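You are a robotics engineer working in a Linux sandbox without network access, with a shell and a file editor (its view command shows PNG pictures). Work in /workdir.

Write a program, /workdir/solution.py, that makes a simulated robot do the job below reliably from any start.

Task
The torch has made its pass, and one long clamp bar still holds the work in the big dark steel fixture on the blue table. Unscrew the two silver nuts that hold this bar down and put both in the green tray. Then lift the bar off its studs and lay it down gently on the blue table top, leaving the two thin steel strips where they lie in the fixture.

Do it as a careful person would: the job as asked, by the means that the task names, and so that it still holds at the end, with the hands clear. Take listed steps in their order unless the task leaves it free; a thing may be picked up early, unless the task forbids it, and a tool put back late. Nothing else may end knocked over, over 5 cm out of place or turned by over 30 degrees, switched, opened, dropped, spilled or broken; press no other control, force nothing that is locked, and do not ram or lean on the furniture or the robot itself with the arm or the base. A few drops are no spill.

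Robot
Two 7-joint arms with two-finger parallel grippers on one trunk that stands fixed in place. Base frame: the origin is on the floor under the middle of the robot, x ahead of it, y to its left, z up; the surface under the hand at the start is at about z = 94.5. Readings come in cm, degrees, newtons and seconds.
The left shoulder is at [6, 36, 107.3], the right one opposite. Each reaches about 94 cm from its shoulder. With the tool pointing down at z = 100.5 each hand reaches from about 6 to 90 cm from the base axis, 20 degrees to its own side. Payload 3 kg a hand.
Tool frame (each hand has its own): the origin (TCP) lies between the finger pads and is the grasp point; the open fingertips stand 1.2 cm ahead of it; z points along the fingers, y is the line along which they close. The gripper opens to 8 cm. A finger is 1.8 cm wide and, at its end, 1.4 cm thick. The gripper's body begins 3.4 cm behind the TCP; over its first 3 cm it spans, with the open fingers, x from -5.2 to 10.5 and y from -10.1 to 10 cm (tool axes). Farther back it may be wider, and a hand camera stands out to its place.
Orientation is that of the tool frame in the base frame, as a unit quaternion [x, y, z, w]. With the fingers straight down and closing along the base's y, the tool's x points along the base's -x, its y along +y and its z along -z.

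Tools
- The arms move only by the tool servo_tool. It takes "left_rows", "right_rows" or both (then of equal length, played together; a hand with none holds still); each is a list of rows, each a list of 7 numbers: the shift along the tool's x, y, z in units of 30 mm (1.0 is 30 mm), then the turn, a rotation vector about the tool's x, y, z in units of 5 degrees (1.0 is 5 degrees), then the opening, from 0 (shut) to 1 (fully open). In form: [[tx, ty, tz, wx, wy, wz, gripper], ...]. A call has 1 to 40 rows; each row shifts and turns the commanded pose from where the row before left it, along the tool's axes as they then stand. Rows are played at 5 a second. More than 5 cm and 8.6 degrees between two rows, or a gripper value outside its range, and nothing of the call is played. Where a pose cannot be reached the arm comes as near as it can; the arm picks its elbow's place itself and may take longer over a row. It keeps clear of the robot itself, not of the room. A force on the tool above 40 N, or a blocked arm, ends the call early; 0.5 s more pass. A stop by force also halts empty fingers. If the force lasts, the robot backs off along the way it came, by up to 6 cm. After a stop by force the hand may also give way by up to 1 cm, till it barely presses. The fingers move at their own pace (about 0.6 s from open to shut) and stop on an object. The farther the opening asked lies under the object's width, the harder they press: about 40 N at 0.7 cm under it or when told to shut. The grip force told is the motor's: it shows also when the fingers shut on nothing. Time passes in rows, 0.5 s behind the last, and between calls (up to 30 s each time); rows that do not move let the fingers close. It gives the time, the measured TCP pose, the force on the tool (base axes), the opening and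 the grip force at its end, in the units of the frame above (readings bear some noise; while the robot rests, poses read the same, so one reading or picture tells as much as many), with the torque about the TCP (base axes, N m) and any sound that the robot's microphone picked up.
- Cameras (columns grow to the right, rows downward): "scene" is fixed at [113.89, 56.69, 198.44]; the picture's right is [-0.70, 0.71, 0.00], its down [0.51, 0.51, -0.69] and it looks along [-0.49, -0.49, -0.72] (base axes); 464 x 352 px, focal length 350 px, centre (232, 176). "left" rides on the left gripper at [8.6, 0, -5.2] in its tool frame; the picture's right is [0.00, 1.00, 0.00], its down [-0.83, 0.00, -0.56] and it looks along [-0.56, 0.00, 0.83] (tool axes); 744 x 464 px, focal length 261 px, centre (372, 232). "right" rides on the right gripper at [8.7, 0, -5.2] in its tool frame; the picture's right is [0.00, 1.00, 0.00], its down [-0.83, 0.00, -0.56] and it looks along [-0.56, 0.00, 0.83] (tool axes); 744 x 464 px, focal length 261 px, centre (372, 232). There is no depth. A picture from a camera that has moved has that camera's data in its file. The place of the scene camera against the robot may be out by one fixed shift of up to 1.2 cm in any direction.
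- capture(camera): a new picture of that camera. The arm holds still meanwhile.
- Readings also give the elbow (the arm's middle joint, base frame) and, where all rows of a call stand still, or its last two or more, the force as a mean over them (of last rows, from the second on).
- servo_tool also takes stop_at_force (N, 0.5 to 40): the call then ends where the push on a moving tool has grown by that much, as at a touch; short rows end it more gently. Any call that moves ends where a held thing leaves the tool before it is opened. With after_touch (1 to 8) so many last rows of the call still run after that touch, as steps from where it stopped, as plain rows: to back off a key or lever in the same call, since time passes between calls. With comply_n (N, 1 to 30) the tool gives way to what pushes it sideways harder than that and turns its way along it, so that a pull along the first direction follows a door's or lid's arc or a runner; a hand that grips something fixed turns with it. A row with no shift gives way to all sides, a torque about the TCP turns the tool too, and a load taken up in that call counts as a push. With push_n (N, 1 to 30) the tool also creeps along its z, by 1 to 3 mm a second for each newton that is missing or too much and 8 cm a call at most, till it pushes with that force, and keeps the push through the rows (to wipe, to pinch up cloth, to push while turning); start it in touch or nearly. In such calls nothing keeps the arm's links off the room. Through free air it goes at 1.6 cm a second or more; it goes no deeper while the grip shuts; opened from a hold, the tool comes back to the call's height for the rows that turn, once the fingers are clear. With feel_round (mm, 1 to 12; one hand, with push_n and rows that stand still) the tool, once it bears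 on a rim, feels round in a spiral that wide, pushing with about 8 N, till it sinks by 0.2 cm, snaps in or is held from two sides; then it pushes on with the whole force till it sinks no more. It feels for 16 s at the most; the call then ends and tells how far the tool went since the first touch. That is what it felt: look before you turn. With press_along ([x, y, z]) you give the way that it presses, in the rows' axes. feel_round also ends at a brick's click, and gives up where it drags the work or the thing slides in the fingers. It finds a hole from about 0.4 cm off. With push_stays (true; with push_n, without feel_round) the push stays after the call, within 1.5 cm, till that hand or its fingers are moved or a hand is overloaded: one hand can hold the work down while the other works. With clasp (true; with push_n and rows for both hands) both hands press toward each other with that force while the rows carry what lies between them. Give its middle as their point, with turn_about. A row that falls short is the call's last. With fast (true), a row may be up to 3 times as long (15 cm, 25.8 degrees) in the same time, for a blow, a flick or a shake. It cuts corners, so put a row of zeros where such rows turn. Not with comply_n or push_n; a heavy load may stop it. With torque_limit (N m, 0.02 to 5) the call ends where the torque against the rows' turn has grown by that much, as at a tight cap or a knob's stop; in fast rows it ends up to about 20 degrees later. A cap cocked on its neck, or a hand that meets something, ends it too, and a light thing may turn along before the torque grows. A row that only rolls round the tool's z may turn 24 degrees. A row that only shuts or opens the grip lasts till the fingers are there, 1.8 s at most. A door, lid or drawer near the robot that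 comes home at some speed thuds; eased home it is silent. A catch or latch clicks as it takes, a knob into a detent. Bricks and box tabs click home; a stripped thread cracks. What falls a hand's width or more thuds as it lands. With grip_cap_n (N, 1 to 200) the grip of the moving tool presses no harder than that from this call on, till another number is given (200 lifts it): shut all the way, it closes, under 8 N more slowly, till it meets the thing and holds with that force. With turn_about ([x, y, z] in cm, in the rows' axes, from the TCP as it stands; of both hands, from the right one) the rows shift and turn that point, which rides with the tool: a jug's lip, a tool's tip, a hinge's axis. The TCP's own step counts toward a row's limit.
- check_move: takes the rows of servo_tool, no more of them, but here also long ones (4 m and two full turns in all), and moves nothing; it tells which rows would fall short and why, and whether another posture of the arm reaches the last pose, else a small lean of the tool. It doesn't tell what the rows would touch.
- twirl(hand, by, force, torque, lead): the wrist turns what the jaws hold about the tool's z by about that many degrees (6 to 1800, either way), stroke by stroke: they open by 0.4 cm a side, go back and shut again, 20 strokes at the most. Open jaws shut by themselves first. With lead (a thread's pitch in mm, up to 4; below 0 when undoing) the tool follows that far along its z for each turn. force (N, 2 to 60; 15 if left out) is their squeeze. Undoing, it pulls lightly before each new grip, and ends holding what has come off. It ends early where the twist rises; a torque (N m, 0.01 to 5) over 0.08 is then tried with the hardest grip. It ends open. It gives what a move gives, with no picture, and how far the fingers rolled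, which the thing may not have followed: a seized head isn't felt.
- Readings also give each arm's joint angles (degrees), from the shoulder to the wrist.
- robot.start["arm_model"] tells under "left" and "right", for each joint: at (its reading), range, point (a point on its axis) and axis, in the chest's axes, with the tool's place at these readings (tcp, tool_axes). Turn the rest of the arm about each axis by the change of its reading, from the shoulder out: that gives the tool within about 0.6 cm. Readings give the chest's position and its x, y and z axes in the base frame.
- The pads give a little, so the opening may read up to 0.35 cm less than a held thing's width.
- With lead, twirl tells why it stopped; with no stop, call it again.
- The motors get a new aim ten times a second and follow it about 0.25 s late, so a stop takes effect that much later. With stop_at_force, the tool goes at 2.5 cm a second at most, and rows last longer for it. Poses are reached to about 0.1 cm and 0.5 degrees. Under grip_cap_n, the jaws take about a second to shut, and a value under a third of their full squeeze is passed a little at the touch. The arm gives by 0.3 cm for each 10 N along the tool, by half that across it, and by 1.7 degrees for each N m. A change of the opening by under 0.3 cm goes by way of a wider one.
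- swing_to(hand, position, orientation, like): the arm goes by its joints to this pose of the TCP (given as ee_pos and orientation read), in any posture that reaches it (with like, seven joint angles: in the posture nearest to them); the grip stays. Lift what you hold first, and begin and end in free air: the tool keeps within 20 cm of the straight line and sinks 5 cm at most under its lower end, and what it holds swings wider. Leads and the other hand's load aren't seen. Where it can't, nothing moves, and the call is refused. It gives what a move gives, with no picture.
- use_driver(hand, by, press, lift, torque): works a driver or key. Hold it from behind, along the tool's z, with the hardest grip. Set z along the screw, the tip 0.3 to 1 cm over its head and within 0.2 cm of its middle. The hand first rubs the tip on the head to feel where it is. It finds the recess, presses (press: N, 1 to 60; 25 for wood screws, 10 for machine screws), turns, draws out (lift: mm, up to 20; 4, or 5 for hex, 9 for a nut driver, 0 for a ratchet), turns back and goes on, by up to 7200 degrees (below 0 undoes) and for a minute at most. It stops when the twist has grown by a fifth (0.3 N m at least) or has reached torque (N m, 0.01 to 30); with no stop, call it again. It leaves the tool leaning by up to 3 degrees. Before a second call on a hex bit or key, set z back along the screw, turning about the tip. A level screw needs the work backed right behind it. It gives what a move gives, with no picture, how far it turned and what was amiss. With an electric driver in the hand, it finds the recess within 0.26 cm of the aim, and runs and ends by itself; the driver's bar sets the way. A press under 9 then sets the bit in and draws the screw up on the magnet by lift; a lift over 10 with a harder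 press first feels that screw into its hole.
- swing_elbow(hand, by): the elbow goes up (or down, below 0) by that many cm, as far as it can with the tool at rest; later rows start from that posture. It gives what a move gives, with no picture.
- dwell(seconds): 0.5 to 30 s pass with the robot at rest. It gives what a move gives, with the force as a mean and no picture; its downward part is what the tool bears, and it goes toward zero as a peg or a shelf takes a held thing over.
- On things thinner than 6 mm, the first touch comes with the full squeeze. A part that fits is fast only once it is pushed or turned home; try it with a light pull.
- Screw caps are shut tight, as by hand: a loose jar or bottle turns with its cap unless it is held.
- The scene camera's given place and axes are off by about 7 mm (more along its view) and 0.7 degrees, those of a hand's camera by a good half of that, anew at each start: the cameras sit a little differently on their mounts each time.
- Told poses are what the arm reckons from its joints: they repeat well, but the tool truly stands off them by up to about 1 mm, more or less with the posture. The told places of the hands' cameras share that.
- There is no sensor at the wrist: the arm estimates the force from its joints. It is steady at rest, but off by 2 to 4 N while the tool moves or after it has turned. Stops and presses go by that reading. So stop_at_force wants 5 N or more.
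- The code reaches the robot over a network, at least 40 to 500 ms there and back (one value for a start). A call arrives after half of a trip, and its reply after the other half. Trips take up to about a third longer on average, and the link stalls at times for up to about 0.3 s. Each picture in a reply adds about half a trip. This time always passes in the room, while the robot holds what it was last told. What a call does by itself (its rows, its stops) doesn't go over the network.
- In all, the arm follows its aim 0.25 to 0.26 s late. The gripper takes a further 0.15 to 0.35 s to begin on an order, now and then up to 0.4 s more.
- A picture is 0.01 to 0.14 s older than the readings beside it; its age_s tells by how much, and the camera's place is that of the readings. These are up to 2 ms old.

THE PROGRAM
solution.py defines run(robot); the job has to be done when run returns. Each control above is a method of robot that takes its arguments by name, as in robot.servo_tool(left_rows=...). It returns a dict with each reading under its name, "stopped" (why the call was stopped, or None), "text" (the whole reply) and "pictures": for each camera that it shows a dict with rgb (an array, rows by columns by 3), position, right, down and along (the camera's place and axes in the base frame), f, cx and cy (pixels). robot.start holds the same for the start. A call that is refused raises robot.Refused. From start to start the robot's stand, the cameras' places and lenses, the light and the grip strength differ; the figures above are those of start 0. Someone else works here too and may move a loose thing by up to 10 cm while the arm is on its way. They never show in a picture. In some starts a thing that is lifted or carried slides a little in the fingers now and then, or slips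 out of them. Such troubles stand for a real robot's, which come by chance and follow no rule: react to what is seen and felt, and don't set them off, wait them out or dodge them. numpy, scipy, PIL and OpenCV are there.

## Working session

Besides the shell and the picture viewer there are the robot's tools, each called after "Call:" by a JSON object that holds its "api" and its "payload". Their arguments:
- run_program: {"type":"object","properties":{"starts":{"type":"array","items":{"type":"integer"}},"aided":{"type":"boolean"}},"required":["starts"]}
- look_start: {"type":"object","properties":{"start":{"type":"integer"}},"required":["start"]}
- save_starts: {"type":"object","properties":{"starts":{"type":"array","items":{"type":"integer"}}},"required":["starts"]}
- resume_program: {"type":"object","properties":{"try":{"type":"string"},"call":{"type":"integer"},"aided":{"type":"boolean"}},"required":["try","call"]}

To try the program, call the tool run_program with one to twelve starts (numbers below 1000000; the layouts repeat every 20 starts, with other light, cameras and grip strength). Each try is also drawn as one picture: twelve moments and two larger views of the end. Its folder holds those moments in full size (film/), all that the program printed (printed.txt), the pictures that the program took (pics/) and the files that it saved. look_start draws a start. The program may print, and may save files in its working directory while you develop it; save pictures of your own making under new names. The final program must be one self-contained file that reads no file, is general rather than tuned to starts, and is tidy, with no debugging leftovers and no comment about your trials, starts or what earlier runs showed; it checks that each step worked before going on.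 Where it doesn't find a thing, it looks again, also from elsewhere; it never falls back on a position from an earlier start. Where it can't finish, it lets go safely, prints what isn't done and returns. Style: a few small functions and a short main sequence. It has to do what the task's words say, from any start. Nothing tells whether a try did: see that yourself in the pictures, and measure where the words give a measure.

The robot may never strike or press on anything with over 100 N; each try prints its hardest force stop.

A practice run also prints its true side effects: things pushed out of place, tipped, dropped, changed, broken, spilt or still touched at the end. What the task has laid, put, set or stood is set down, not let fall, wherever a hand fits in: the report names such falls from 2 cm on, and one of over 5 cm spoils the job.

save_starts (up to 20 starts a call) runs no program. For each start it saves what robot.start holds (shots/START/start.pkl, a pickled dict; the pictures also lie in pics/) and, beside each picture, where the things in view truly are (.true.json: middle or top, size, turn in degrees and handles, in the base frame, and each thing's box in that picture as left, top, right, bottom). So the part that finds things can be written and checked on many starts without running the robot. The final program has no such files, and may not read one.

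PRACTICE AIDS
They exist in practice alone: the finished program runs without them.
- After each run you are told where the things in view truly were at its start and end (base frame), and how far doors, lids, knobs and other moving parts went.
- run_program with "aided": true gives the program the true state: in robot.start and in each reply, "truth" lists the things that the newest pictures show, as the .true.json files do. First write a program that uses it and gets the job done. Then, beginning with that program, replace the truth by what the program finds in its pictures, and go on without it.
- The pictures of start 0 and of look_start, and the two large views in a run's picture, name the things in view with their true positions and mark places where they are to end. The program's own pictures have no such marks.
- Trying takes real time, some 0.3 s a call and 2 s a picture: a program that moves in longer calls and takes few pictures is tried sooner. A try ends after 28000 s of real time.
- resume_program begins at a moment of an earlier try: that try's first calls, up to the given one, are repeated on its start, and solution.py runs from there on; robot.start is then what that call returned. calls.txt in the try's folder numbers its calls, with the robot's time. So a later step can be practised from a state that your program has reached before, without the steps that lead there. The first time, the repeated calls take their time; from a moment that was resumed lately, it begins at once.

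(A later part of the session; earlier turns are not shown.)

Call:
{"api": "run_program", "payload": {"starts": [44,45,46,47,48,49,50,51,52,53,54,55]}}

```text
start 44: the program ran to its end; ended at 973 s after 148 calls; force stops 0; side effects: none; picture: runs/030_start44/film.png
truly, at the start (base frame, cm): steel clamping fixture middle [57.6, 0.8, 97.6], turned -90.0 degrees; clamp bar middle [52.6, 0.8, 97.8], turned -90.0 degrees; blue table top [58.0, 0.0, 94.5], turned -90.0 degrees; steel coupon middle [53.8, 0.8, 97.1], turned -90.0 degrees; steel coupon middle [61.4, 0.8, 97.1], turned -90.0 degrees; flange nut middle [52.6, -18.0, 99.0], turned -90.0 degrees; flange nut middle [52.6, 19.6, 99.0], turned -90.0 degrees; red weld button middle [75.9, 47.6, 108.8], slid to -0.0 (shut 0.0, open 0.5); cover glass drawer middle [59.0, 51.4, 104.7], slid to -0.0 (shut 0.0, open 8.2); green finished work tray middle [40.5, -43.0, 96.5], turned -90.0 degrees; jig bolt middle [86.2, 4.9, 97.4], turned -90.0 degrees; laser welding torch middle [82.9, 53.3, 105.8], turned -99.0 degrees; jig bolt middle [86.2, -3.3, 97.4], turned -90.0 degrees; curved steel piece middle [88.8, 0.8, 97.4], turned -90.0 degrees; square steel workpiece middle [88.1, 0.8, 95.8], turned -90.0 degrees; jig bolt middle [91.8, 3.4, 97.4], turned -90.0 degrees
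truly, at the end (base frame, cm): steel clamping fixture middle [57.6, 0.8, 97.6], turned -90.0 degrees; clamp bar middle [32.3, 0.7, 95.0], turned -90.0 degrees; blue table top [58.0, 0.0, 94.5], turned -90.0 degrees; steel coupon middle [53.8, 0.8, 97.1], turned -90.0 degrees; steel coupon middle [61.4, 0.8, 97.1], turned -90.0 degrees; flange nut middle [40.5, -38.8, 95.6], turned -31.0 degrees; green finished work tray middle [40.5, -43.0, 96.5], turned -90.0 degrees; flange nut middle [40.1, -46.8, 95.6], turned 150.0 degrees
truly, parts that move: red weld button slides from 0 (shut) to 5 (open) mm: -0 at the start, -0 to -0 on the way, -0 at the end; cover glass drawer slides from 0 (shut) to 82 (open) mm: -0 at the start, -0 to -0 on the way, -0 at the end

start 45: the program ran to its end; ended at 966 s after 157 calls; force stops 0; side effects: none; picture: runs/030_start45/film.png
truly, at the start (base frame, cm): steel clamping fixture middle [62.6, 5.8, 97.6], turned -90.0 degrees; clamp bar middle [57.6, 5.8, 97.8], turned -90.0 degrees; blue table top [63.0, 5.0, 94.5], turned -90.0 degrees; steel coupon middle [58.8, 5.8, 97.1], turned -90.0 degrees; steel coupon middle [66.4, 5.8, 97.1], turned -90.0 degrees; flange nut middle [57.6, -13.0, 99.0], turned -90.0 degrees; flange nut middle [57.6, 24.6, 99.0], turned -90.0 degrees; cover glass drawer middle [64.0, 56.4, 104.7], slid to -0.0 (shut 0.0, open 8.2); red weld button middle [80.9, 52.5, 108.8], slid to -0.0 (shut 0.0, open 0.5); green finished work tray middle [45.5, -38.0, 96.5], turned -90.0 degrees; laser welding torch middle [87.9, 58.3, 105.8], turned -99.0 degrees
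truly, at the end (base frame, cm): steel clamping fixture middle [62.6, 5.8, 97.6], turned -90.0 degrees; clamp bar middle [38.1, 10.8, 95.0], turned -90.0 degrees; blue table top [63.0, 5.0, 94.5], turned -90.0 degrees; steel coupon middle [58.8, 5.8, 97.1], turned -90.0 degrees; steel coupon middle [66.4, 5.8, 97.1], turned -90.0 degrees; flange nut middle [45.4, -34.2, 95.6], turned -60.0 degrees; green finished work tray middle [45.5, -38.0, 96.5], turned -90.0 degrees; cover glass drawer middle [64.0, 56.4, 104.7], slid to -0.0 (shut 0.0, open 8.2); flange nut middle [45.6, -42.1, 95.6], turned 150.0 degrees
truly, parts that move: cover glass drawer slides from 0 (shut) to 82 (open) mm: -0 at the start, -0 to -0 on the way, -0 at the end; red weld button slides from 0 (shut) to 5 (open) mm: -0 at the start, -0 to -0 on the way, -0 at the end

start 46: the program ran to its end; ended at 1028 s after 157 calls; force stops 0; side effects: none; picture: runs/030_start46/film.png
truly, at the start (base frame, cm): steel clamping fixture middle [62.6, 0.8, 97.6], turned -90.0 degrees; clamp bar middle [57.6, 0.8, 97.8], turned -90.0 degrees; blue table top [63.0, 0.0, 94.5], turned -90.0 degrees; steel coupon middle [58.8, 0.8, 97.1], turned -90.0 degrees; steel coupon middle [66.4, 0.8, 97.1], turned -90.0 degrees; flange nut middle [57.6, 19.6, 99.0], turned -90.0 degrees; flange nut middle [57.6, -18.0, 99.0], turned -90.0 degrees; green finished work tray middle [45.5, -43.0, 96.5], turned -90.0 degrees; red weld button middle [80.9, 47.6, 108.8], slid to -0.0 (shut 0.0, open 0.5); cover glass drawer middle [64.0, 51.5, 104.7], slid to -0.0 (shut 0.0, open 8.2); jig bolt middle [91.2, 4.9, 97.4], turned -90.0 degrees; laser welding torch middle [87.9, 53.3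, 105.8], turned -99.0 degrees
truly, at the end (base frame, cm): steel clamping fixture middle [62.6, 0.8, 97.6], turned -90.0 degrees; clamp bar middle [37.6, 0.8, 95.0], turned -90.0 degrees; blue table top [63.0, 0.0, 94.5], turned -90.0 degrees; steel coupon middle [58.8, 0.8, 97.1], turned -90.0 degrees; steel coupon middle [66.4, 0.8, 97.1], turned -90.0 degrees; flange nut middle [44.9, -38.7, 95.6], turned -31.0 degrees; green finished work tray middle [45.5, -43.0, 96.5], turned -90.0 degrees; flange nut middle [44.7, -46.7, 95.6], turned 150.0 degrees
truly, parts that move: red weld button slides from 0 (shut) to 5 (open) mm: -0 at the start, -0 to -0 on the way, -0 at the end; cover glass drawer slides from 0 (shut) to 82 (open) mm: -0 at the start, -0 to -0 on the way, -0 at the end

start 47: the program ran to its end; ended at 959 s after 147 calls; force stops 0; side effects: none; picture: runs/030_start47/film.png
truly, at the start (base frame, cm): steel clamping fixture middle [57.6, 0.8, 97.6], turned -90.0 degrees; clamp bar middle [52.6, 0.8, 97.8], turned -90.0 degrees; blue table top [58.0, 0.0, 94.5], turned -90.0 degrees; steel coupon middle [53.8, 0.8, 97.1], turned -90.0 degrees; steel coupon middle [61.4, 0.8, 97.1], turned -90.0 degrees; flange nut middle [52.6, -18.0, 99.0], turned -90.0 degrees; flange nut middle [52.6, 19.6, 99.0], turned -90.0 degrees; green finished work tray middle [40.5, -43.0, 96.5], turned -90.0 degrees; red weld button middle [75.9, 47.6, 108.8], slid to -0.0 (shut 0.0, open 0.5); cover glass drawer middle [59.0, 51.4, 104.7], slid to -0.0 (shut 0.0, open 8.2); laser welding torch middle [82.9, 53.3, 105.8], turned -99.0 degrees
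truly, at the end (base frame, cm): steel clamping fixture middle [57.6, 0.8, 97.6], turned -90.0 degrees; clamp bar middle [32.3, 0.8, 95.0], turned -90.0 degrees; blue table top [58.0, 0.0, 94.5], turned -90.0 degrees; steel coupon middle [53.8, 0.8, 97.1], turned -90.0 degrees; steel coupon middle [61.4, 0.8, 97.1], turned -90.0 degrees; flange nut middle [40.6, -39.6, 95.6], turned -91.0 degrees; green finished work tray middle [40.5, -43.0, 96.5], turned -90.0 degrees; flange nut middle [40.3, -47.5, 95.6], turned 150.0 degrees
truly, parts that move: red weld button slides from 0 (shut) to 5 (open) mm: -0 at the start, -0 to -0 on the way, -0 at the end; cover glass drawer slides from 0 (shut) to 82 (open) mm: -0 at the start, -0 to -0 on the way, -0 at the end

start 48: the program ran to its end; ended at 954 s after 156 calls; force stops 0; side effects: none; picture: runs/030_start48/film.png
truly, at the start (base frame, cm): steel clamping fixture middle [62.6, 5.8, 97.6], turned -90.0 degrees; clamp bar middle [57.6, 5.8, 97.8], turned -90.0 degrees; blue table top [63.0, 5.0, 94.5], turned -90.0 degrees; steel coupon middle [58.8, 5.8, 97.1], turned -90.0 degrees; steel coupon middle [66.4, 5.8, 97.1], turned -90.0 degrees; flange nut middle [57.6, 24.6, 99.0], turned -90.0 degrees; flange nut middle [57.6, -13.0, 99.0], turned -90.0 degrees; cover glass drawer middle [64.0, 56.4, 104.7], slid to -0.0 (shut 0.0, open 8.2); green finished work tray middle [45.5, -38.0, 96.5], turned -90.0 degrees; red weld button middle [80.9, 52.5, 108.8], slid to -0.0 (shut 0.0, open 0.5); laser welding torch middle [87.9, 58.3, 105.8], turned -99.0 degrees
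truly, at the end (base frame, cm): steel clamping fixture middle [62.6, 5.8, 97.6], turned -90.0 degrees; clamp bar middle [37.6, 5.7, 95.0], turned -90.0 degrees; blue table top [63.0, 5.0, 94.5], turned -90.0 degrees; steel coupon middle [58.8, 5.8, 97.1], turned -90.0 degrees; steel coupon middle [66.4, 5.8, 97.1], turned -90.0 degrees; flange nut middle [45.4, -34.0, 95.6], turned -76.0 degrees; green finished work tray middle [45.5, -38.0, 96.5], turned -90.0 degrees; flange nut middle [45.5, -42.0, 95.6], turned 150.0 degrees
truly, parts that move: cover glass drawer slides from 0 (shut) to 82 (open) mm: -0 at the start, -0 to -0 on the way, -0 at the end; red weld button slides from 0 (shut) to 5 (open) mm: -0 at the start, -0 to -0 on the way, -0 at the end

start 49: the program ran to its end; ended at 977 s after 157 calls; force stops 0; side effects: none; picture: runs/030_start49/film.png
truly, at the start (base frame, cm): steel clamping fixture middle [62.6, 0.8, 97.6], turned -90.0 degrees; clamp bar middle [57.6, 0.8, 97.8], turned -90.0 degrees; blue table top [63.0, 0.0, 94.5], turned -90.0 degrees; steel coupon middle [58.8, 0.8, 97.1], turned -90.0 degrees; steel coupon middle [66.4, 0.8, 97.1], turned -90.0 degrees; cover glass drawer middle [64.0, 51.5, 104.7], slid to -0.0 (shut 0.0, open 8.2); red weld button middle [80.9, 47.6, 108.8], slid to -0.0 (shut 0.0, open 0.5); flange nut middle [57.6, 19.6, 99.0], turned -90.0 degrees; flange nut middle [57.6, -18.0, 99.0], turned -90.0 degrees; green finished work tray middle [45.5, -43.0, 96.5], turned -90.0 degrees; laser welding torch middle [87.9, 53.3, 105.8], turned -99.0 degrees
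truly, at the end (base frame, cm): steel clamping fixture middle [62.6, 0.8, 97.6], turned -90.0 degrees; clamp bar middle [37.6, 0.8, 95.0], turned -90.0 degrees; blue table top [63.0, 0.0, 94.5], turned -90.0 degrees; steel coupon middle [58.8, 0.8, 97.1], turned -90.0 degrees; steel coupon middle [66.4, 0.8, 97.1], turned -90.0 degrees; flange nut middle [45.3, -38.9, 95.6], turned -89.0 degrees; green finished work tray middle [45.5, -43.0, 96.5], turned -90.0 degrees; flange nut middle [45.3, -46.8, 95.6], turned 150.0 degrees
truly, parts that move: cover glass drawer slides from 0 (shut) to 82 (open) mm: -0 at the start, -0 to -0 on the way, -0 at the end; red weld button slides from 0 (shut) to 5 (open) mm: -0 at the start, -0 to -0 on the way, -0 at the end

start 50: the program ran to its end; ended at 958 s after 151 calls; force stops 0; side effects: none; picture: runs/030_start50/film.png
truly, at the start (base frame, cm): steel clamping fixture middle [57.6, 0.8, 97.6], turned -90.0 degrees; clamp bar middle [52.6, 0.8, 97.8], turned -90.0 degrees; blue table top [58.0, 0.0, 94.5], turned -90.0 degrees; steel coupon middle [53.8, 0.8, 97.1], turned -90.0 degrees; steel coupon middle [61.4, 0.8, 97.1], turned -90.0 degrees; flange nut middle [52.6, -18.0, 99.0], turned -90.0 degrees; flange nut middle [52.6, 19.6, 99.0], turned -90.0 degrees; red weld button middle [75.9, 47.6, 108.8], slid to -0.0 (shut 0.0, open 0.5); green finished work tray middle [40.5, -43.0, 96.5], turned -90.0 degrees; cover glass drawer middle [59.0, 51.4, 104.7], slid to -0.0 (shut 0.0, open 8.2); jig bolt middle [86.2, -3.3, 97.4], turned -90.0 degrees; laser welding torch middle [82.9, 53.3, 105.8], turned -99.0 degrees
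truly, at the end (base frame, cm): steel clamping fixture middle [57.6, 0.8, 97.6], turned -90.0 degrees; clamp bar middle [32.3, 0.5, 95.0], turned -90.0 degrees; blue table top [58.0, 0.0, 94.5], turned -90.0 degrees; steel coupon middle [53.8, 0.8, 97.1], turned -90.0 degrees; steel coupon middle [61.4, 0.8, 97.1], turned -90.0 degrees; flange nut middle [40.5, -39.3, 95.6], turned -29.0 degrees; green finished work tray middle [40.5, -43.0, 96.5], turned -90.0 degrees; flange nut middle [40.3, -47.3, 95.6], turned 150.0 degrees
truly, parts that move: red weld button slides from 0 (shut) to 5 (open) mm: -0 at the start, -0 to -0 on the way, -0 at the end; cover glass drawer slides from 0 (shut) to 82 (open) mm: -0 at the start, -0 to -0 on the way, -0 at the end

start 51: the program ran to its end; ended at 968 s after 156 calls; force stops 0; side effects: none; picture: runs/030_start51/film.png
truly, at the start (base frame, cm): steel clamping fixture middle [62.6, 5.8, 97.6], turned -90.0 degrees; clamp bar middle [57.6, 5.8, 97.8], turned -90.0 degrees; blue table top [63.0, 5.0, 94.5], turned -90.0 degrees; steel coupon middle [58.8, 5.8, 97.1], turned -90.0 degrees; steel coupon middle [66.4, 5.8, 97.1], turned -90.0 degrees; flange nut middle [57.6, 24.6, 99.0], turned -90.0 degrees; flange nut middle [57.6, -13.0, 99.0], turned -90.0 degrees; green finished work tray middle [45.5, -38.0, 96.5], turned -90.0 degrees; cover glass drawer middle [64.0, 56.4, 104.7], slid to -0.0 (shut 0.0, open 8.2)
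truly, at the end (base frame, cm): steel clamping fixture middle [62.6, 5.8, 97.6], turned -90.0 degrees; clamp bar middle [37.8, 5.8, 95.0], turned -90.0 degrees; blue table top [63.0, 5.0, 94.5], turned -90.0 degrees; steel coupon middle [58.8, 5.8, 97.1], turned -90.0 degrees; steel coupon middle [66.4, 5.8, 97.1], turned -90.0 degrees; flange nut middle [45.8, -34.2, 95.6], turned -89.0 degrees; green finished work tray middle [45.5, -38.0, 96.5], turned -90.0 degrees; flange nut middle [45.9, -42.1, 95.6], turned 150.0 degrees
truly, parts that move: cover glass drawer slides from 0 (shut) to 82 (open) mm: -0 at the start, -0 to -0 on the way, -0 at the end; red weld button slides from 0 (shut) to 5 (open) mm: -0 at the start, -0 to -0 on the way, -0 at the end

start 52: the program ran to its end; ended at 969 s after 157 calls; force stops 0; side effects: none; picture: runs/030_start52/film.png
truly, at the start (base frame, cm): steel clamping fixture middle [62.6, 0.8, 97.6], turned -90.0 degrees; clamp bar middle [57.6, 0.8, 97.8], turned -90.0 degrees; blue table top [63.0, 0.0, 94.5], turned -90.0 degrees; steel coupon middle [58.8, 0.8, 97.1], turned -90.0 degrees; steel coupon middle [66.4, 0.8, 97.1], turned -90.0 degrees; flange nut middle [57.6, 19.6, 99.0], turned -90.0 degrees; flange nut middle [57.6, -18.0, 99.0], turned -90.0 degrees; red weld button middle [80.9, 47.5, 108.8], slid to -0.0 (shut 0.0, open 0.5); cover glass drawer middle [64.0, 51.4, 104.7], slid to -0.0 (shut 0.0, open 8.2); green finished work tray middle [45.5, -43.0, 96.5], turned -90.0 degrees
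truly, at the end (base frame, cm): steel clamping fixture middle [62.6, 0.8, 97.6], turned -90.0 degrees; clamp bar middle [36.9, 0.8, 95.0], turned -90.0 degrees; blue table top [63.0, 0.0, 94.5], turned -90.0 degrees; steel coupon middle [58.8, 0.8, 97.1], turned -90.0 degrees; steel coupon middle [66.4, 0.8, 97.1], turned -90.0 degrees; flange nut middle [45.0, -38.8, 95.6], turned -60.0 degrees; green finished work tray middle [45.5, -43.0, 96.5], turned -90.0 degrees; flange nut middle [44.8, -47.0, 95.6], turned 150.0 degrees
truly, parts that move: red weld button slides from 0 (shut) to 5 (open) mm: -0 at the start, -0 to -0 on the way, -0 at the end; cover glass drawer slides from 0 (shut) to 82 (open) mm: -0 at the start, -0 to -0 on the way, -0 at the end

start 53: the program ran to its end; ended at 969 s after 149 calls; force stops 1, the hardest at 40 N; side effects: none; picture: runs/030_start53/film.png
truly, at the start (base frame, cm): steel clamping fixture middle [57.6, 0.8, 97.6], turned -90.0 degrees; clamp bar middle [52.6, 0.8, 97.8], turned -90.0 degrees; blue table top [58.0, 0.0, 94.5], turned -90.0 degrees; steel coupon middle [53.8, 0.8, 97.1], turned -90.0 degrees; steel coupon middle [61.4, 0.8, 97.1], turned -90.0 degrees; flange nut middle [52.6, 19.6, 99.0], turned -90.0 degrees; flange nut middle [52.6, -18.0, 99.0], turned -90.0 degrees; cover glass drawer middle [59.0, 51.4, 104.7], slid to -0.0 (shut 0.0, open 8.2); red weld button middle [75.9, 47.6, 108.8], slid to -0.0 (shut 0.0, open 0.5); jig bolt middle [86.2, -3.3, 97.4], turned -90.0 degrees
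truly, at the end (base frame, cm): steel clamping fixture middle [57.6, 0.8, 97.6], turned -90.0 degrees; clamp bar middle [32.8, 0.7, 95.0], turned -90.0 degrees; blue table top [58.0, 0.0, 94.5], turned -90.0 degrees; steel coupon middle [53.8, 0.8, 97.1], turned -90.0 degrees; steel coupon middle [61.4, 0.8, 97.1], turned -90.0 degrees; flange nut middle [40.9, -39.2, 95.6], turned -60.0 degrees; green finished work tray middle [40.5, -43.0, 96.5], turned -90.0 degrees; flange nut middle [40.6, -47.2, 95.6], turned 150.0 degrees
truly, parts that move: cover glass drawer slides from 0 (shut) to 82 (open) mm: -0 at the start, -0 to -0 on the way, -0 at the end; red weld button slides from 0 (shut) to 5 (open) mm: -0 at the start, -0 to -0 on the way, -0 at the end

start 54: the program ran to its end; ended at 961 s after 158 calls; force stops 1, the hardest at 40 N; side effects: none; picture: runs/030_start54/film.png
truly, at the start (base frame, cm): steel clamping fixture middle [62.6, 5.8, 97.6], turned -90.0 degrees; clamp bar middle [57.6, 5.8, 97.8], turned -90.0 degrees; blue table top [63.0, 5.0, 94.5], turned -90.0 degrees; steel coupon middle [58.8, 5.8, 97.1], turned -90.0 degrees; steel coupon middle [66.4, 5.8, 97.1], turned -90.0 degrees; flange nut middle [57.6, -13.0, 99.0], turned -90.0 degrees; flange nut middle [57.6, 24.6, 99.0], turned -90.0 degrees; green finished work tray middle [45.5, -38.0, 96.5], turned -90.0 degrees; cover glass drawer middle [64.0, 56.4, 104.7], slid to -0.0 (shut 0.0, open 8.2); red weld button middle [80.9, 52.5, 108.8], slid to -0.0 (shut 0.0, open 0.5)
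truly, at the end (base frame, cm): steel clamping fixture middle [62.6, 5.8, 97.6], turned -90.0 degrees; clamp bar middle [37.5, 5.8, 95.0], turned -90.0 degrees; blue table top [63.0, 5.0, 94.5], turned -90.0 degrees; steel coupon middle [58.8, 5.8, 97.1], turned -90.0 degrees; steel coupon middle [66.4, 5.8, 97.1], turned -90.0 degrees; flange nut middle [45.2, -33.9, 95.6], turned -91.0 degrees; green finished work tray middle [45.5, -38.0, 96.5], turned -90.0 degrees; flange nut middle [45.5, -41.9, 95.6], turned 150.0 degrees
truly, parts that move: cover glass drawer slides from 0 (shut) to 82 (open) mm: -0 at the start, -0 to -0 on the way, -0 at the end; red weld button slides from 0 (shut) to 5 (open) mm: -0 at the start, -0 to -0 on the way, -0 at the end

start 55: the program ran to its end; ended at 1030 s after 168 calls; force stops 0; side effects: none; picture: runs/030_start55/film.png
truly, at the start (base frame, cm): steel clamping fixture middle [57.6, 0.8, 97.6], turned -90.0 degrees; clamp bar middle [52.6, 0.8, 97.8], turned -90.0 degrees; blue table top [58.0, 0.0, 94.5], turned -90.0 degrees; steel coupon middle [53.8, 0.8, 97.1], turned -90.0 degrees; steel coupon middle [61.4, 0.8, 97.1], turned -90.0 degrees; flange nut middle [52.6, -18.0, 99.0], turned -90.0 degrees; flange nut middle [52.6, 19.6, 99.0], turned -90.0 degrees; cover glass drawer middle [59.0, 51.4, 104.7], slid to -0.0 (shut 0.0, open 8.2); red weld button middle [75.9, 47.6, 108.8], slid to -0.0 (shut 0.0, open 0.5); laser welding torch middle [82.9, 53.3, 105.8], turned -99.0 degrees; green finished work tray middle [40.5, -43.0, 96.5], turned -90.0 degrees; jig bolt middle [86.2, -3.3, 97.4], turned -90.0 degrees
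truly, at the end (base frame, cm): steel clamping fixture middle [57.6, 0.8, 97.6], turned -90.0 degrees; clamp bar middle [32.3, 3.4, 95.0], turned -90.0 degrees; blue table top [58.0, 0.0, 94.5], turned -90.0 degrees; steel coupon middle [53.8, 0.8, 97.1], turned -90.0 degrees; steel coupon middle [61.4, 0.8, 97.1], turned -90.0 degrees; flange nut middle [40.8, -39.9, 95.6], turned -30.0 degrees; green finished work tray middle [40.5, -43.0, 96.5], turned -90.0 degrees; flange nut middle [40.2, -47.8, 95.6], turned 150.0 degrees; cover glass drawer middle [59.0, 51.4, 104.7], slid to -0.0 (shut 0.0, open 8.2)
truly, parts that move: cover glass drawer slides from 0 (shut) to 82 (open) mm: -0 at the start, -0 to -0 on the way, -0 at the end; red weld button slides from 0 (shut) to 5 (open) mm: -0 at the start, -0 to -0 on the way, -0 at the end
Looking again: the nut slipped or was held up on its way
```

```bash
cd /workdir && cp core.py solution.py && wc -l solution.py && cat solution.py
```

```text
566 solution.py
"""Put the clamp bar's two nuts in the green tray, then lay the bar on the blue table.

Each hand unscrews the nut on its own side. The left hand cannot reach the tray, so it
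sets its nut on the table for the right one. Both hands together carry the bar.
Lengths are in cm, angles in degrees and forces in N, all in the base frame.
"""
import itertools

import cv2
import numpy as np
from numpy.linalg import norm
from scipy.spatial.transform import Rotation

HANDS = ("left", "right")
SIDE = {"left": 1, "right": -1}
FULL_GAP = 8.0
TIP = 1.2                       # the fingertips stand this far below the TCP
CAMERA_OUT = 8.7                # a hand's camera stands this far beside the TCP
NUT_HANG = TIP + 0.36           # the TCP's height over the ground of a nut gripped just above its flange
BAR_HANG = TIP + 0.15           # the same for the bar

TABLE_Z = 94.5
FIXTURE_TOP, BAR_TOP, TRAY_RIM, STUD_TOP = TABLE_Z + np.array([2.5, 3.8, 4.0, 6.2])
LOWEST_Z, HOVER_Z, SURVEY_Z = TABLE_Z + np.array([0.6, 16, 30])
VIEWPOINTS = ((32, 24), (53, 18), (38, 36))     # x and distance from the middle, for both hands
BAR_SIZE, BAR_THICKNESS = np.array([7.0, 42.5]), 1.0
HOLE_SPACING = 37.6
BAR_GRIP = 13                   # from the bar's middle to each hand
NUT_OPENING = 5.5
PITCH_MM = 2.0


class Failed(Exception):
    """A step has not worked."""


def check(condition, problem):
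    if not condition:
        raise Failed(problem)


def upright(yaw):
    return Rotation.from_euler("z", yaw, degrees=True) * Rotation.from_quat([0, 1, 0, 0])


def heading(yaw):
    return np.array([np.cos(np.radians(yaw)), np.sin(np.radians(yaw))])


def span(ends):
    """The middle between a left and a right place, and the turn of their line from the y axis."""
    along = ends["left"] - ends["right"]
    return (ends["left"] + ends["right"])[:2] / 2, np.degrees(np.arctan2(-along[0], along[1]))


# Motion

class Arms:
    """Both hands, held upright and driven to poses {hand: (x, y, z, yaw)}."""

    def __init__(self, robot):
        self.robot, self.reading = robot, robot.start
        self.opening = {hand: FULL_GAP for hand in HANDS}
        self.camera_shift = {hand: np.zeros(3) for hand in HANDS}

    def place(self, hand):
        return np.array(self.reading[hand + "_ee_pos"])

    def middle(self):
        return (self.place("left") + self.place("right"))[:2] / 2

    def turn(self, hand):
        return Rotation.from_quat(self.reading[hand + "_orientation"])

    def yaw(self, hand):
        """The hand's yaw, with as many whole turns as its last joint has made."""
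        x, y, _ = self.turn(hand).apply([-1, 0, 0])
        wrist = SIDE[hand] * self.reading[hand + "_joint angles"][-1]
        return wrist + (np.degrees(np.arctan2(y, x)) - wrist + 180) % 360 - 180

    def gap(self, hand):
        return self.reading[hand + "_finger_gap"]

    def holding(self, least=0.5):
        """The hands that are shut on something at least this wide."""
        return [hand for hand in HANDS if self.opening[hand] == 0 and self.gap(hand) > least]

    def at_height(self, hands, z):
        return {hand: (*self.place(hand)[:2], z, self.yaw(hand)) for hand in hands}

    def play(self, rows, **options):
        self.reading = self.robot.servo_tool(
            **{hand + "_rows": np.asarray(r, float).tolist() for hand, r in rows.items()}, **options)

    def drive(self, poses, step=3.0, **options):
        """Go straight toward the poses; tells whether the hands got there."""
        ways = {h: np.subtract(pose, [*self.place(h), self.yaw(h)]) for h, pose in poses.items()}
        leans = {h: (upright(self.yaw(h)).inv() * self.turn(h)).as_rotvec() for h in poses}
        need = max(max(norm(way[:3]) / step, norm([way[3], *np.degrees(leans[h])]) / 7) for h, way in ways.items())
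        count = int(np.clip(np.ceil(need), 1, 40))
        rows = {}
        for hand, way in ways.items():
            turns = [upright(self.yaw(hand) + part * way[3]) * Rotation.from_rotvec((1 - part) * leans[hand])
                     for part in np.linspace(0, 1, count + 1)]
            rows[hand] = [[*a.inv().apply(way[:3] / count) / 3, *(a.inv() * b).as_rotvec(degrees=True) / 5,
                           self.opening[hand] / FULL_GAP] for a, b in zip(turns, turns[1:])]
        self.play(rows, **options)
        if not self.reading["stopped"]:
            return all(norm(self.place(hand) - pose[:3]) < 1 for hand, pose in poses.items())
        if self.holding():
            self.jaws(self.holding(), 0)    # fingers that have lost their load take a moment to shut
        return False

    def move(self, poses, step=3.0):
        check(self.drive(poses, step), "a hand did not get to its place")

    def carry(self, poses, step):
        """Take a load through a list of poses; tells whether it arrived, still held."""
        return all(self.drive(pose, step) and set(pose) <= set(self.holding()) for pose in poses)

    def touch_down(self, hands, lowest=LOWEST_Z):
        """Sink slowly until something is touched twice at one height; gives the level of the fingertips."""
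        level = np.inf
        for _ in range(6):
            self.drive(self.at_height(hands, lowest), step=0.25, stop_at_force=8)
            before, level = level, np.mean([self.place(hand)[2] for hand in hands]) - TIP
            if before - level < 0.2:
                break
        return level

    def jaws(self, hands, opening):
        self.opening.update({hand: opening for hand in hands})
        for _ in range(3):
            self.play({hand: [[0] * 6 + [opening / FULL_GAP]] * 3 for hand in hands})
            if not self.reading["stopped"]:
                break

    def let_go(self):
        """Set down whatever is held, each end in turn, and rise; gives the hands that held it to the last."""
        if len(self.holding()) == 2:
            self.touch_down(HANDS)
        for hand in self.holding():
            self.touch_down([hand])
        held = self.holding()
        if held:
            self.jaws(held, min(self.gap(held[0]) + 2, FULL_GAP))
        low = [hand for hand in HANDS if self.place(hand)[2] < HOVER_Z - 1]
        if low:
            self.drive(self.at_height(low, HOVER_Z))
        return held

    def look(self, hand):
        picture = dict(self.robot.capture(camera=hand)["pictures"][hand])
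        picture["position"] = picture["position"] + self.turn(hand).apply(self.camera_shift[hand])
        return picture

    def survey(self, x, y):
        self.drive(self.at_height(HANDS, SURVEY_Z))
        self.drive({hand: (x, y * SIDE[hand], SURVEY_Z, 0) for hand in HANDS})
        return {hand: self.look(hand) for hand in HANDS}


def route(start, goal, level, studs):
    """The way of a load's underside: over the studs where it must, then low along the level."""
    front = span(studs)[0][0] - 6
    if start[0] < front + 0.5:
        return [(*start, level), (*goal, level)]
    high = STUD_TOP + 0.7
    return [(*start, high), (front, start[1], high), (front, start[1], level), (*goal, level)]


# Pictures

def plan_view(picture, centre, half, z, cell):
    """The picture as seen from straight above on the level z: colours, what is in view, places."""
    xs, ys = (c + cell * np.arange(-round(half / cell), round(half / cell) + 1) for c in centre[:2])
    places = np.stack(np.meshgrid(xs, ys, [z], indexing="ij"), -1)[:, :, 0]
    rays = places - picture["position"]
    scale = picture["f"] / np.maximum(rays @ picture["along"], 1e-3)
    u = (picture["cx"] - 0.5 + scale * (rays @ picture["right"])).astype("f4")
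    v = (picture["cy"] - 0.5 + scale * (rays @ picture["down"])).astype("f4")
    height, width = picture["rgb"].shape[:2]
    seen = (u >= 0) & (u <= width - 1) & (v >= 0) & (v <= height - 1)
    rgb = cv2.remap(picture["rgb"], u, v, cv2.INTER_LINEAR, borderMode=cv2.BORDER_REPLICATE)
    return rgb.astype("f4"), seen, places[..., :2]


def grid(half, cell):
    """The offsets of a square filter's cells from its middle."""
    n = round(half / cell)
    return np.moveaxis(np.mgrid[-n:n + 1, -n:n + 1], 0, -1) * cell


def slopes(image, blur):
    """The gradient of an image, as complex numbers x + iy."""
    along_x, along_y = np.gradient(cv2.GaussianBlur(image, (0, 0), blur), axis=(0, 1))
    return along_x + 1j * along_y


def match(field, pattern):
    """How well a field of directions agrees with a pattern, at each place; 1 at the best."""
    return sum(cv2.filter2D(part(field).astype("f4"), -1, part(pattern).astype("f4"), borderType=cv2.BORDER_CONSTANT)
               for part in (np.real, np.imag)) / abs(pattern).sum()


def is_blue(rgb):
    r, g, b = np.moveaxis(rgb, -1, 0)
    return (b > 1.5 * r + 15) & (b > g)


def is_green(rgb):
    r, g, b = np.moveaxis(rgb, -1, 0)
    return (g > 1.25 * r + 5) & (g > 1.05 * b)


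def nuts_in(picture, centre, half, z=TABLE_Z + 2, cell=0.1):
    """Places of small bright things, however they lie, the clearest first."""
    ahead_of_fingers = dict(picture, rgb=picture["rgb"][:round(picture["cy"] + 0.19 * picture["f"])])
    rgb, seen, places = plan_view(ahead_of_fingers, centre, half, z, cell)
    grey = cv2.GaussianBlur(rgb.min(2), (0, 0), 1)
    line = np.ones((round(4.4 / cell) | 1, 1), "u1")
    ground = np.max([cv2.morphologyEx(grey, cv2.MORPH_OPEN, kernel) for kernel in (line, line.T)], axis=0)
    disc = (norm(grid(1.7, cell), axis=2) <= 1.7).astype("f4")
    score = cv2.filter2D(np.clip(grey - ground - 45, 0, 60) * seen, -1, disc / disc.sum())
    score = cv2.GaussianBlur(score, (0, 0), 0.3 / cell)
    peaks = (score == cv2.dilate(score, np.ones(grid(2.2, cell).shape[:2], "u1"))) & (score > 5)
    return list(places[peaks][np.argsort(-score[peaks])])


def stud_in(picture, near, cell=0.04):
    """The middle of the stud's dark end within its bright nut, or None."""
    rgb, seen, places = plan_view(picture, near, 4, STUD_TOP - 0.5, cell)
    grey = cv2.GaussianBlur(rgb.min(2), (0, 0), 0.1 / cell)
    slope = slopes(grey - cv2.GaussianBlur(grey, (0, 0), 0.4 / cell), 0.1) / cell
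    offsets = grid(1.3, cell) @ [1, 1j]
    score = np.max([match(seen * slope / np.hypot(abs(slope), 100),
                          np.exp(1j * np.angle(offsets) - 0.5 * ((abs(offsets) - radius) / 0.08) ** 2))
                    for radius in (0.7, 0.8, 0.9)], axis=0)
    return places.reshape(-1, 2)[score.argmax()] if score.max() > 0.42 else None


def hole_in(picture, outward, cell=0.1):
    """The middle of the hole in the end of the bar that points roughly to the yaw given."""
    def edges(image, faint):
        slope = slopes(image, 1)
        return slope ** 2 / (abs(slope) ** 2 + faint ** 2)

    def outline(depth):
        return edges(np.clip(0.5 + depth / cell, 0, 1), 0.2)

    offsets, found = grid(8, cell), []
    for z in np.array([TABLE_Z, FIXTURE_TOP, STUD_TOP - 0.5]) + BAR_THICKNESS:
        rgb, seen, places = plan_view(picture, picture["position"], 20, z, cell)
        field = edges(rgb, 1.5).mean(2) * seen
        hole = match(field, outline(norm(offsets, axis=2) - 1))
        for yaw in outward + np.arange(-12, 13, 4):
            depth = np.minimum((BAR_SIZE[1] - HOLE_SPACING) / 2 - offsets @ heading(yaw),
                               BAR_SIZE[0] / 2 - abs(offsets @ heading(yaw + 90)))
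            score = hole + match(field, outline(depth))
            found.append((score.max(), places.reshape(-1, 2)[score.argmax()]))
    return max(found, key=lambda entry: entry[0])[1]


def tray_in(picture, cell=0.25):
    """The outline of the tray's rim as far as it is in view, or None."""
    rgb, seen, places = plan_view(picture, picture["position"], 60, TRAY_RIM, cell)
    green = cv2.morphologyEx((is_green(rgb) & seen).astype("u1"), cv2.MORPH_OPEN, np.ones((5, 5), "u1"))
    _, labels, stats, _ = cv2.connectedComponentsWithStats(green)
    areas = stats[1:, cv2.CC_STAT_AREA] * cell ** 2
    if areas.max(initial=0) < 60:
        return None
    return cv2.convexHull(places[labels == 1 + areas.argmax()].astype("f4"))


def middle_of(outline):
    moments = cv2.moments(outline)
    return np.array([moments["m10"], moments["m01"]]) / moments["m00"]


def depth_in(outline, place):
    return cv2.pointPolygonTest(outline, (float(place[0]), float(place[1])), True)


def clearest_yaw(picture, nut, yaws, missed):
    """The yaw at which both fingers come down on the same plain ground, unlike the yaws that missed."""
    rgb, _, places = plan_view(picture, nut, 5.5, TABLE_Z + 2, 0.1)

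    def cost(yaw):
        along, across = ((places - nut) @ heading(yaw + turn) for turn in (0, 90))
        ground = rgb[(abs(along) < 1.2) & (abs(abs(across) - 3.5) < 1.2)]
        again = sum(abs(heading(yaw) @ heading(other)) > 0.8 for other in missed)
        return ground.std(0).mean() + 200 * is_green(ground).mean() + 12 * again + abs(yaw) / 15

    return min(yaws, key=cost)


# Finding things

def find_studs(arms):
    for viewpoint in VIEWPOINTS[1:] + VIEWPOINTS[:1]:
        pictures = arms.survey(*viewpoint)
        found = [nuts_in(p, p["position"] + [12, 0, 0], 24, BAR_TOP + 0.7) for p in pictures.values()]
        for left, right in itertools.product(*found):
            if norm(left - right - [0, HOLE_SPACING]) < 5:
                studs = centre_on_studs(arms, {"left": left, "right": right})
                if studs:
                    return studs
    raise Failed("the two nuts on the bar were not found")


def centre_on_studs(arms, rough):
    """Look down on each stud from opposite sides, which cancels and reveals the camera's mounting error."""
    sights = {hand: [] for hand in HANDS}
    for turn in (0, 180):
        arms.move({h: (*(rough[h] + 7 * heading(turn)), BAR_TOP + 11, -SIDE[h] * turn) for h in HANDS})
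        for hand in HANDS:
            sights[hand].append(stud_in(arms.look(hand), rough[hand]))
            if sights[hand][-1] is None:
                return None
    studs = {hand: np.mean(sights[hand], axis=0) for hand in HANDS}
    if abs(norm(studs["left"] - studs["right"]) - HOLE_SPACING) > 1:
        return None
    for hand in HANDS:
        arms.camera_shift[hand] += arms.turn(hand).inv().apply([*(studs[hand] - sights[hand][1]), 0])
    return studs


def find_room(arms, near, cell=0.25):
    """The middle of a roomy patch of bare table for the bar, near the place given."""
    blue = False
    for viewpoint in VIEWPOINTS:
        for picture in arms.survey(*viewpoint).values():
            rgb, seen, places = plan_view(picture, near, 60, TABLE_Z, cell)
            blue = blue | (is_blue(rgb) & seen)
        bare = cv2.morphologyEx(blue.astype("u1"), cv2.MORPH_CLOSE, np.ones((5, 5), "u1"))
        fits = cv2.erode(bare, np.ones(np.round(BAR_SIZE / cell).astype(int), "u1"), borderValue=0)
        room = cv2.distanceTransform(fits, cv2.DIST_L2, 5) * cell * (places[..., 0] < near[0])
        if room.max() > 2.5:
            merit = np.where(room > 2.5, 4 * np.minimum(room, 6) - norm(places - near, axis=2), -np.inf)
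            return places.reshape(-1, 2)[merit.argmax()]
    raise Failed("no room for the bar was found on the table")


def near_the_work(places, studs):
    """Leaves out the bright fittings of the torch, on the left, and of the jig behind the fixture."""
    offsets = [place - studs["left"] for place in places]
    return [place for place, (x, y) in zip(places, offsets) if x < -10 or (x < 14 and y < 10)]


def take_stock(arms, studs):
    """The tray's outline, the nuts in it and the nuts outside it, those on the right first."""
    tray, stored, outside = None, [], []
    for viewpoint in VIEWPOINTS:
        pictures = arms.survey(*viewpoint)
        tray = tray_in(pictures["right"]) if tray is None else tray
        if tray is None:
            continue
        for picture in pictures.values():
            nuts = near_the_work(nuts_in(picture, picture["position"] + [18, 0, 0], 36), studs)
            stored = max(stored, [nut for nut in nuts if depth_in(tray, nut) > 1.2], key=len)
            outside += [nut for nut in nuts
                        if depth_in(tray, nut) <= 1.2 and all(norm(nut - other) > 6 for other in outside)]
        if len(stored) + len(outside) >= 2:
            break
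    check(tray is not None, "the tray was not found")
    return tray, stored, sorted(outside, key=lambda nut: nut[1])


# The nuts

def break_loose(arms, hand):
    """Turn the nut with the fingertips pressed on its flange, as the jaws alone may slip round it."""
    press, turn = np.array([0, 0, 0.125, 0, 0, 0, 0]), np.array([0, 0, 0, 0, 0, -1, 0])
    arms.play({hand: [press] * 3 + [turn] * 24 + [-press] * 3})
    check(not arms.reading["stopped"], "the nut could not be loosened")


def unscrew(arms, hand, stud):
    """Grip the nut, down on the bar or else on top of its stud, and turn it until it comes off."""
    arms.move({hand: (*stud, HOVER_Z, -60)})
    arms.move({hand: (*stud, STUD_TOP + TIP, -60)})
    arms.move({hand: (*stud, arms.touch_down([hand], BAR_TOP) + NUT_HANG, -60)})
    arms.jaws([hand], 0)
    if arms.holding(2):
        break_loose(arms, hand)
    else:
        arms.jaws([hand], NUT_OPENING)
        arms.move({hand: (*stud, STUD_TOP + NUT_HANG, -60)})
        arms.jaws([hand], 0)
        check(arms.holding(2), "the fingers missed the nut on its stud")
    for _ in range(10):
        arms.reading = arms.robot.twirl(hand=hand, by=-1800, force=40, lead=-PITCH_MM)
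        if arms.reading["stopped"]:
            break
    if "come off" not in (arms.reading["stopped"] or ""):
        arms.jaws([hand], NUT_OPENING)
        raise Failed("the nut did not come off")


def take_nut(arms, hand, nut, studs, missed):
    """Look closely, then unscrew the nut or pick it up; gives how far its underside hangs below the TCP."""
    other = HANDS[hand == "left"]
    arms.move({other: (32, 32 * SIDE[other], SURVEY_Z, 0)})
    arms.opening[hand] = NUT_OPENING
    for before in (6, 2.5):
        arms.move({hand: (nut[0] + CAMERA_OUT - before, nut[1], HOVER_Z, 0)})
        picture = arms.look(hand)
        found = near_the_work(nuts_in(picture, nut, 12), studs)
        check(found, "the nut was not where it had been seen")
        nut = min(found, key=lambda place: norm(place - nut))
    if norm(nut - studs[hand]) < 1.2:
        unscrew(arms, hand, studs[hand])
        return max(arms.place(hand)[2] - STUD_TOP - 0.3, NUT_HANG)
    yaw = clearest_yaw(picture, nut, -SIDE[hand] * np.arange(-30, 150, 15), missed)
    arms.move({hand: (*nut, HOVER_Z, yaw)})
    arms.move({hand: (*nut, STUD_TOP + TIP + 0.5, yaw)})
    arms.move({hand: (*nut, arms.touch_down([hand]) + NUT_HANG, yaw)})
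    arms.jaws([hand], 0)
    if not arms.holding():
        missed.append(yaw)
        raise Failed("the fingers missed the nut")
    return NUT_HANG


def carry_nut(arms, hand, hang, goal, studs):
    *lifts, last = route(arms.place(hand)[:2], goal, TRAY_RIM + 1, studs)
    poses = [(*place, arms.yaw(hand)) for place in lifts] + [(*last, 0)]
    arrived = arms.carry([{hand: np.add(pose, [0, 0, hang, 0])} for pose in poses], 2)
    check(arrived, "the nut slipped or was held up on its way")


def carry_to_tray(arms, hang, tray, stored, studs):
    """Bring the right hand's nut over a free half of the tray, following the tray if it has moved."""
    half = np.array([0, 4 if stored and stored[0][1] < middle_of(tray)[1] else -4])
    for _ in range(4):
        carry_nut(arms, "right", hang, middle_of(tray) + half, studs)
        tray = tray_in(arms.look("right"))
        check(tray is not None, "the tray was not where it had been seen")
        if depth_in(tray, arms.place("right")) > 5.5:
            return
    raise Failed("the nut could not be brought over the tray")


def put_nuts_in_tray(arms, studs):
    relay = find_room(arms, span(studs)[0])
    missed = []
    for _ in range(12):
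        tray, stored, outside = take_stock(arms, studs)
        if len(stored) >= 2:
            return
        check(outside, "a nut was not found")
        hand = "left" if outside[0][1] > relay[1] + 6 else "right"
        try:
            hang = take_nut(arms, hand, outside[0], studs, missed)
            if hand == "left":
                carry_nut(arms, hand, hang, relay, studs)
            else:
                carry_to_tray(arms, hang, tray, stored, studs)
        except Failed as problem:
            print("Looking again:", problem)
        arms.let_go()
    raise Failed("a nut could not be brought to the tray")


# The bar

def on_bar(hands, middle, turn, z):
    """Poses astride the bar, one to each side of its middle, with the cameras outward."""
    return {h: (*(middle + BAR_GRIP * SIDE[h] * heading(turn + 90)), z, turn - 90 * SIDE[h]) for h in hands}


def off_bar(arms):
    """The hands that do not have the bar's width between their fingers."""
    return [hand for hand in HANDS if hand not in arms.holding(BAR_SIZE[0] - 2)]


def find_bar(arms):
    """The bar's two holes: each empty hand looks for the one at its end, round about where it is."""
    middle, empty = arms.middle(), off_bar(arms)
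    holes = {h: arms.place(h)[:2] - (HOLE_SPACING / 2 - BAR_GRIP) * heading(arms.yaw(h)) for h in HANDS}
    arms.jaws(empty, FULL_GAP)
    for shift in (0, -4, 4):
        arms.drive(arms.at_height(empty, HOVER_Z + 2))
        arms.drive(on_bar(empty, middle + [shift, 0], 0, HOVER_Z + 2 + abs(shift)))
        holes.update({hand: hole_in(arms.look(hand), 90 * SIDE[hand]) for hand in empty})
        if abs(norm(holes["left"] - holes["right"]) - HOLE_SPACING) < 3.5 and abs(span(holes)[1]) < 15:
            return holes
    raise Failed("the bar was not found again")


def grip_bar(arms, holes, studs):
    """Bring the empty hands down astride the bar and shut them; tells whether both hands then hold it.

    An end that has sunk out of one hand may lie on a stud, so it is first sought just below the other hand.
    A loose bar that leans on the studs is not squeezed, as that would stand it on its edge.
    """
    empty = off_bar(arms)
    arms.opening.update({hand: FULL_GAP for hand in empty})
    arms.drive(on_bar(empty, *span(holes), HOVER_Z + 2))
    arms.drive(on_bar(empty, *span(holes), STUD_TOP + 3))
    for lowest in [arms.place(hand)[2] - 1.3 for hand in HANDS if hand not in empty] + [LOWEST_Z]:
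        arms.jaws(empty, FULL_GAP)
        for hand in empty:
            arms.drive(arms.at_height([hand], arms.touch_down([hand], lowest) + BAR_HANG))
        if len(empty) == 2 and 1 < span(studs)[0][0] - span(holes)[0][0] < 4:
            break
        arms.jaws(empty, 0)
        if not off_bar(arms):
            return True
    return False


def carry_bar(arms, goal, studs):
    """Carry the bar toward the goal for as long as both hands hold it."""
    for _ in range(3):
        grips = {h: (*(arms.place(h)[:2] - arms.middle()), BAR_HANG, arms.yaw(h)) for h in HANDS}
        way = route(arms.middle(), goal, FIXTURE_TOP + 0.7, studs)
        if arms.carry([{h: np.add((*place, 0), grips[h]) for h in HANDS} for place in way], 0.9):
            return
        print("Trying again: the bar slipped or was held up on its way")
        if off_bar(arms):
            return


def ease_bar_forward(arms):
    """Draw a bar that cannot be gripped toward the robot, off whatever it leans on."""
    print("Trying again: the bar could not be gripped where it lay")
    arms.drive({h: (*(arms.place(h) - [3.5, 0, 0]), arms.yaw(h)) for h in HANDS}, 0.3, stop_at_force=25)


def lies_on_table(arms, holes):
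    """Feel with shut fingers whether the bar lies flat on the table."""
    arms.jaws(HANDS, 0)
    arms.drive(on_bar(HANDS, *span(holes), STUD_TOP + 3))
    level = arms.touch_down(HANDS)
    arms.drive(arms.at_height(HANDS, HOVER_Z + 2))
    return abs(level - TABLE_Z - BAR_THICKNESS) < 0.5


def lay_bar_on_table(arms, studs):
    goal, holes = find_room(arms, span(studs)[0]), studs
    for _ in range(8):
        gripped = grip_bar(arms, holes, studs)
        if gripped:
            carry_bar(arms, goal, studs)
        else:
            ease_bar_forward(arms)
        one_end_held = gripped and len(off_bar(arms)) == 1
        set_down = not one_end_held and len(arms.let_go()) == 2
        holes = find_bar(arms)
        if (set_down or not gripped) and lies_on_table(arms, holes):
            return
    raise Failed("the bar could not be brought to the table")


def run(robot):
    arms = Arms(robot)
    undone = ["putting both nuts in the tray", "laying the bar on the table"]
    try:
        studs = find_studs(arms)
        put_nuts_in_tray(arms, studs)
        undone.pop(0)
        lay_bar_on_table(arms, studs)
    except (Failed, robot.Refused) as problem:
        arms.let_go()
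        print(f"Not done: {' and '.join(undone)} ({problem})")
```

```bash
cd /workdir && cat lg.sh; ls runs | tail -20; ls runs/030_start53
```

```text
#!/bin/bash
sed -e 's/stops so far: [0-9]*, the hardest at \([0-9]*\) N/S\1/' -e 's/the force on the tool changed by as much as was asked.*/touch/' -e 's/(the readings are.*//' -e 's/; the commanded pose.*//' -e 's/stopped in row/row/' -e 's/servo //' runs/$1/log.txt | cut -c1-170
028_start37
028_start38
028_start39
028_start40
028_start41
028_start42
028_start43
029_start34
030_start44
030_start45
030_start46
030_start47
030_start48
030_start49
030_start50
030_start51
030_start52
030_start53
030_start54
030_start55
calls.txt
cap003_left.pkl
cap004_right.pkl
cap006_left.pkl
cap007_right.pkl
cap009_left.pkl
cap010_right.pkl
cap013_left.pkl
cap014_right.pkl
cap017_left.pkl
cap018_right.pkl
cap021_right.pkl
cap023_right.pkl
cap040_right.pkl
cap049_left.pkl
cap050_right.pkl
cap053_left.pkl
cap055_left.pkl
cap081_left.pkl
cap082_right.pkl
cap085_right.pkl
cap087_right.pkl
cap096_right.pkl
cap105_left.pkl
cap106_right.pkl
cap109_left.pkl
cap110_right.pkl
cap142_left.pkl
cap143_right.pkl
film
film.png
log.txt
pics
printed.txt
solution.py
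```

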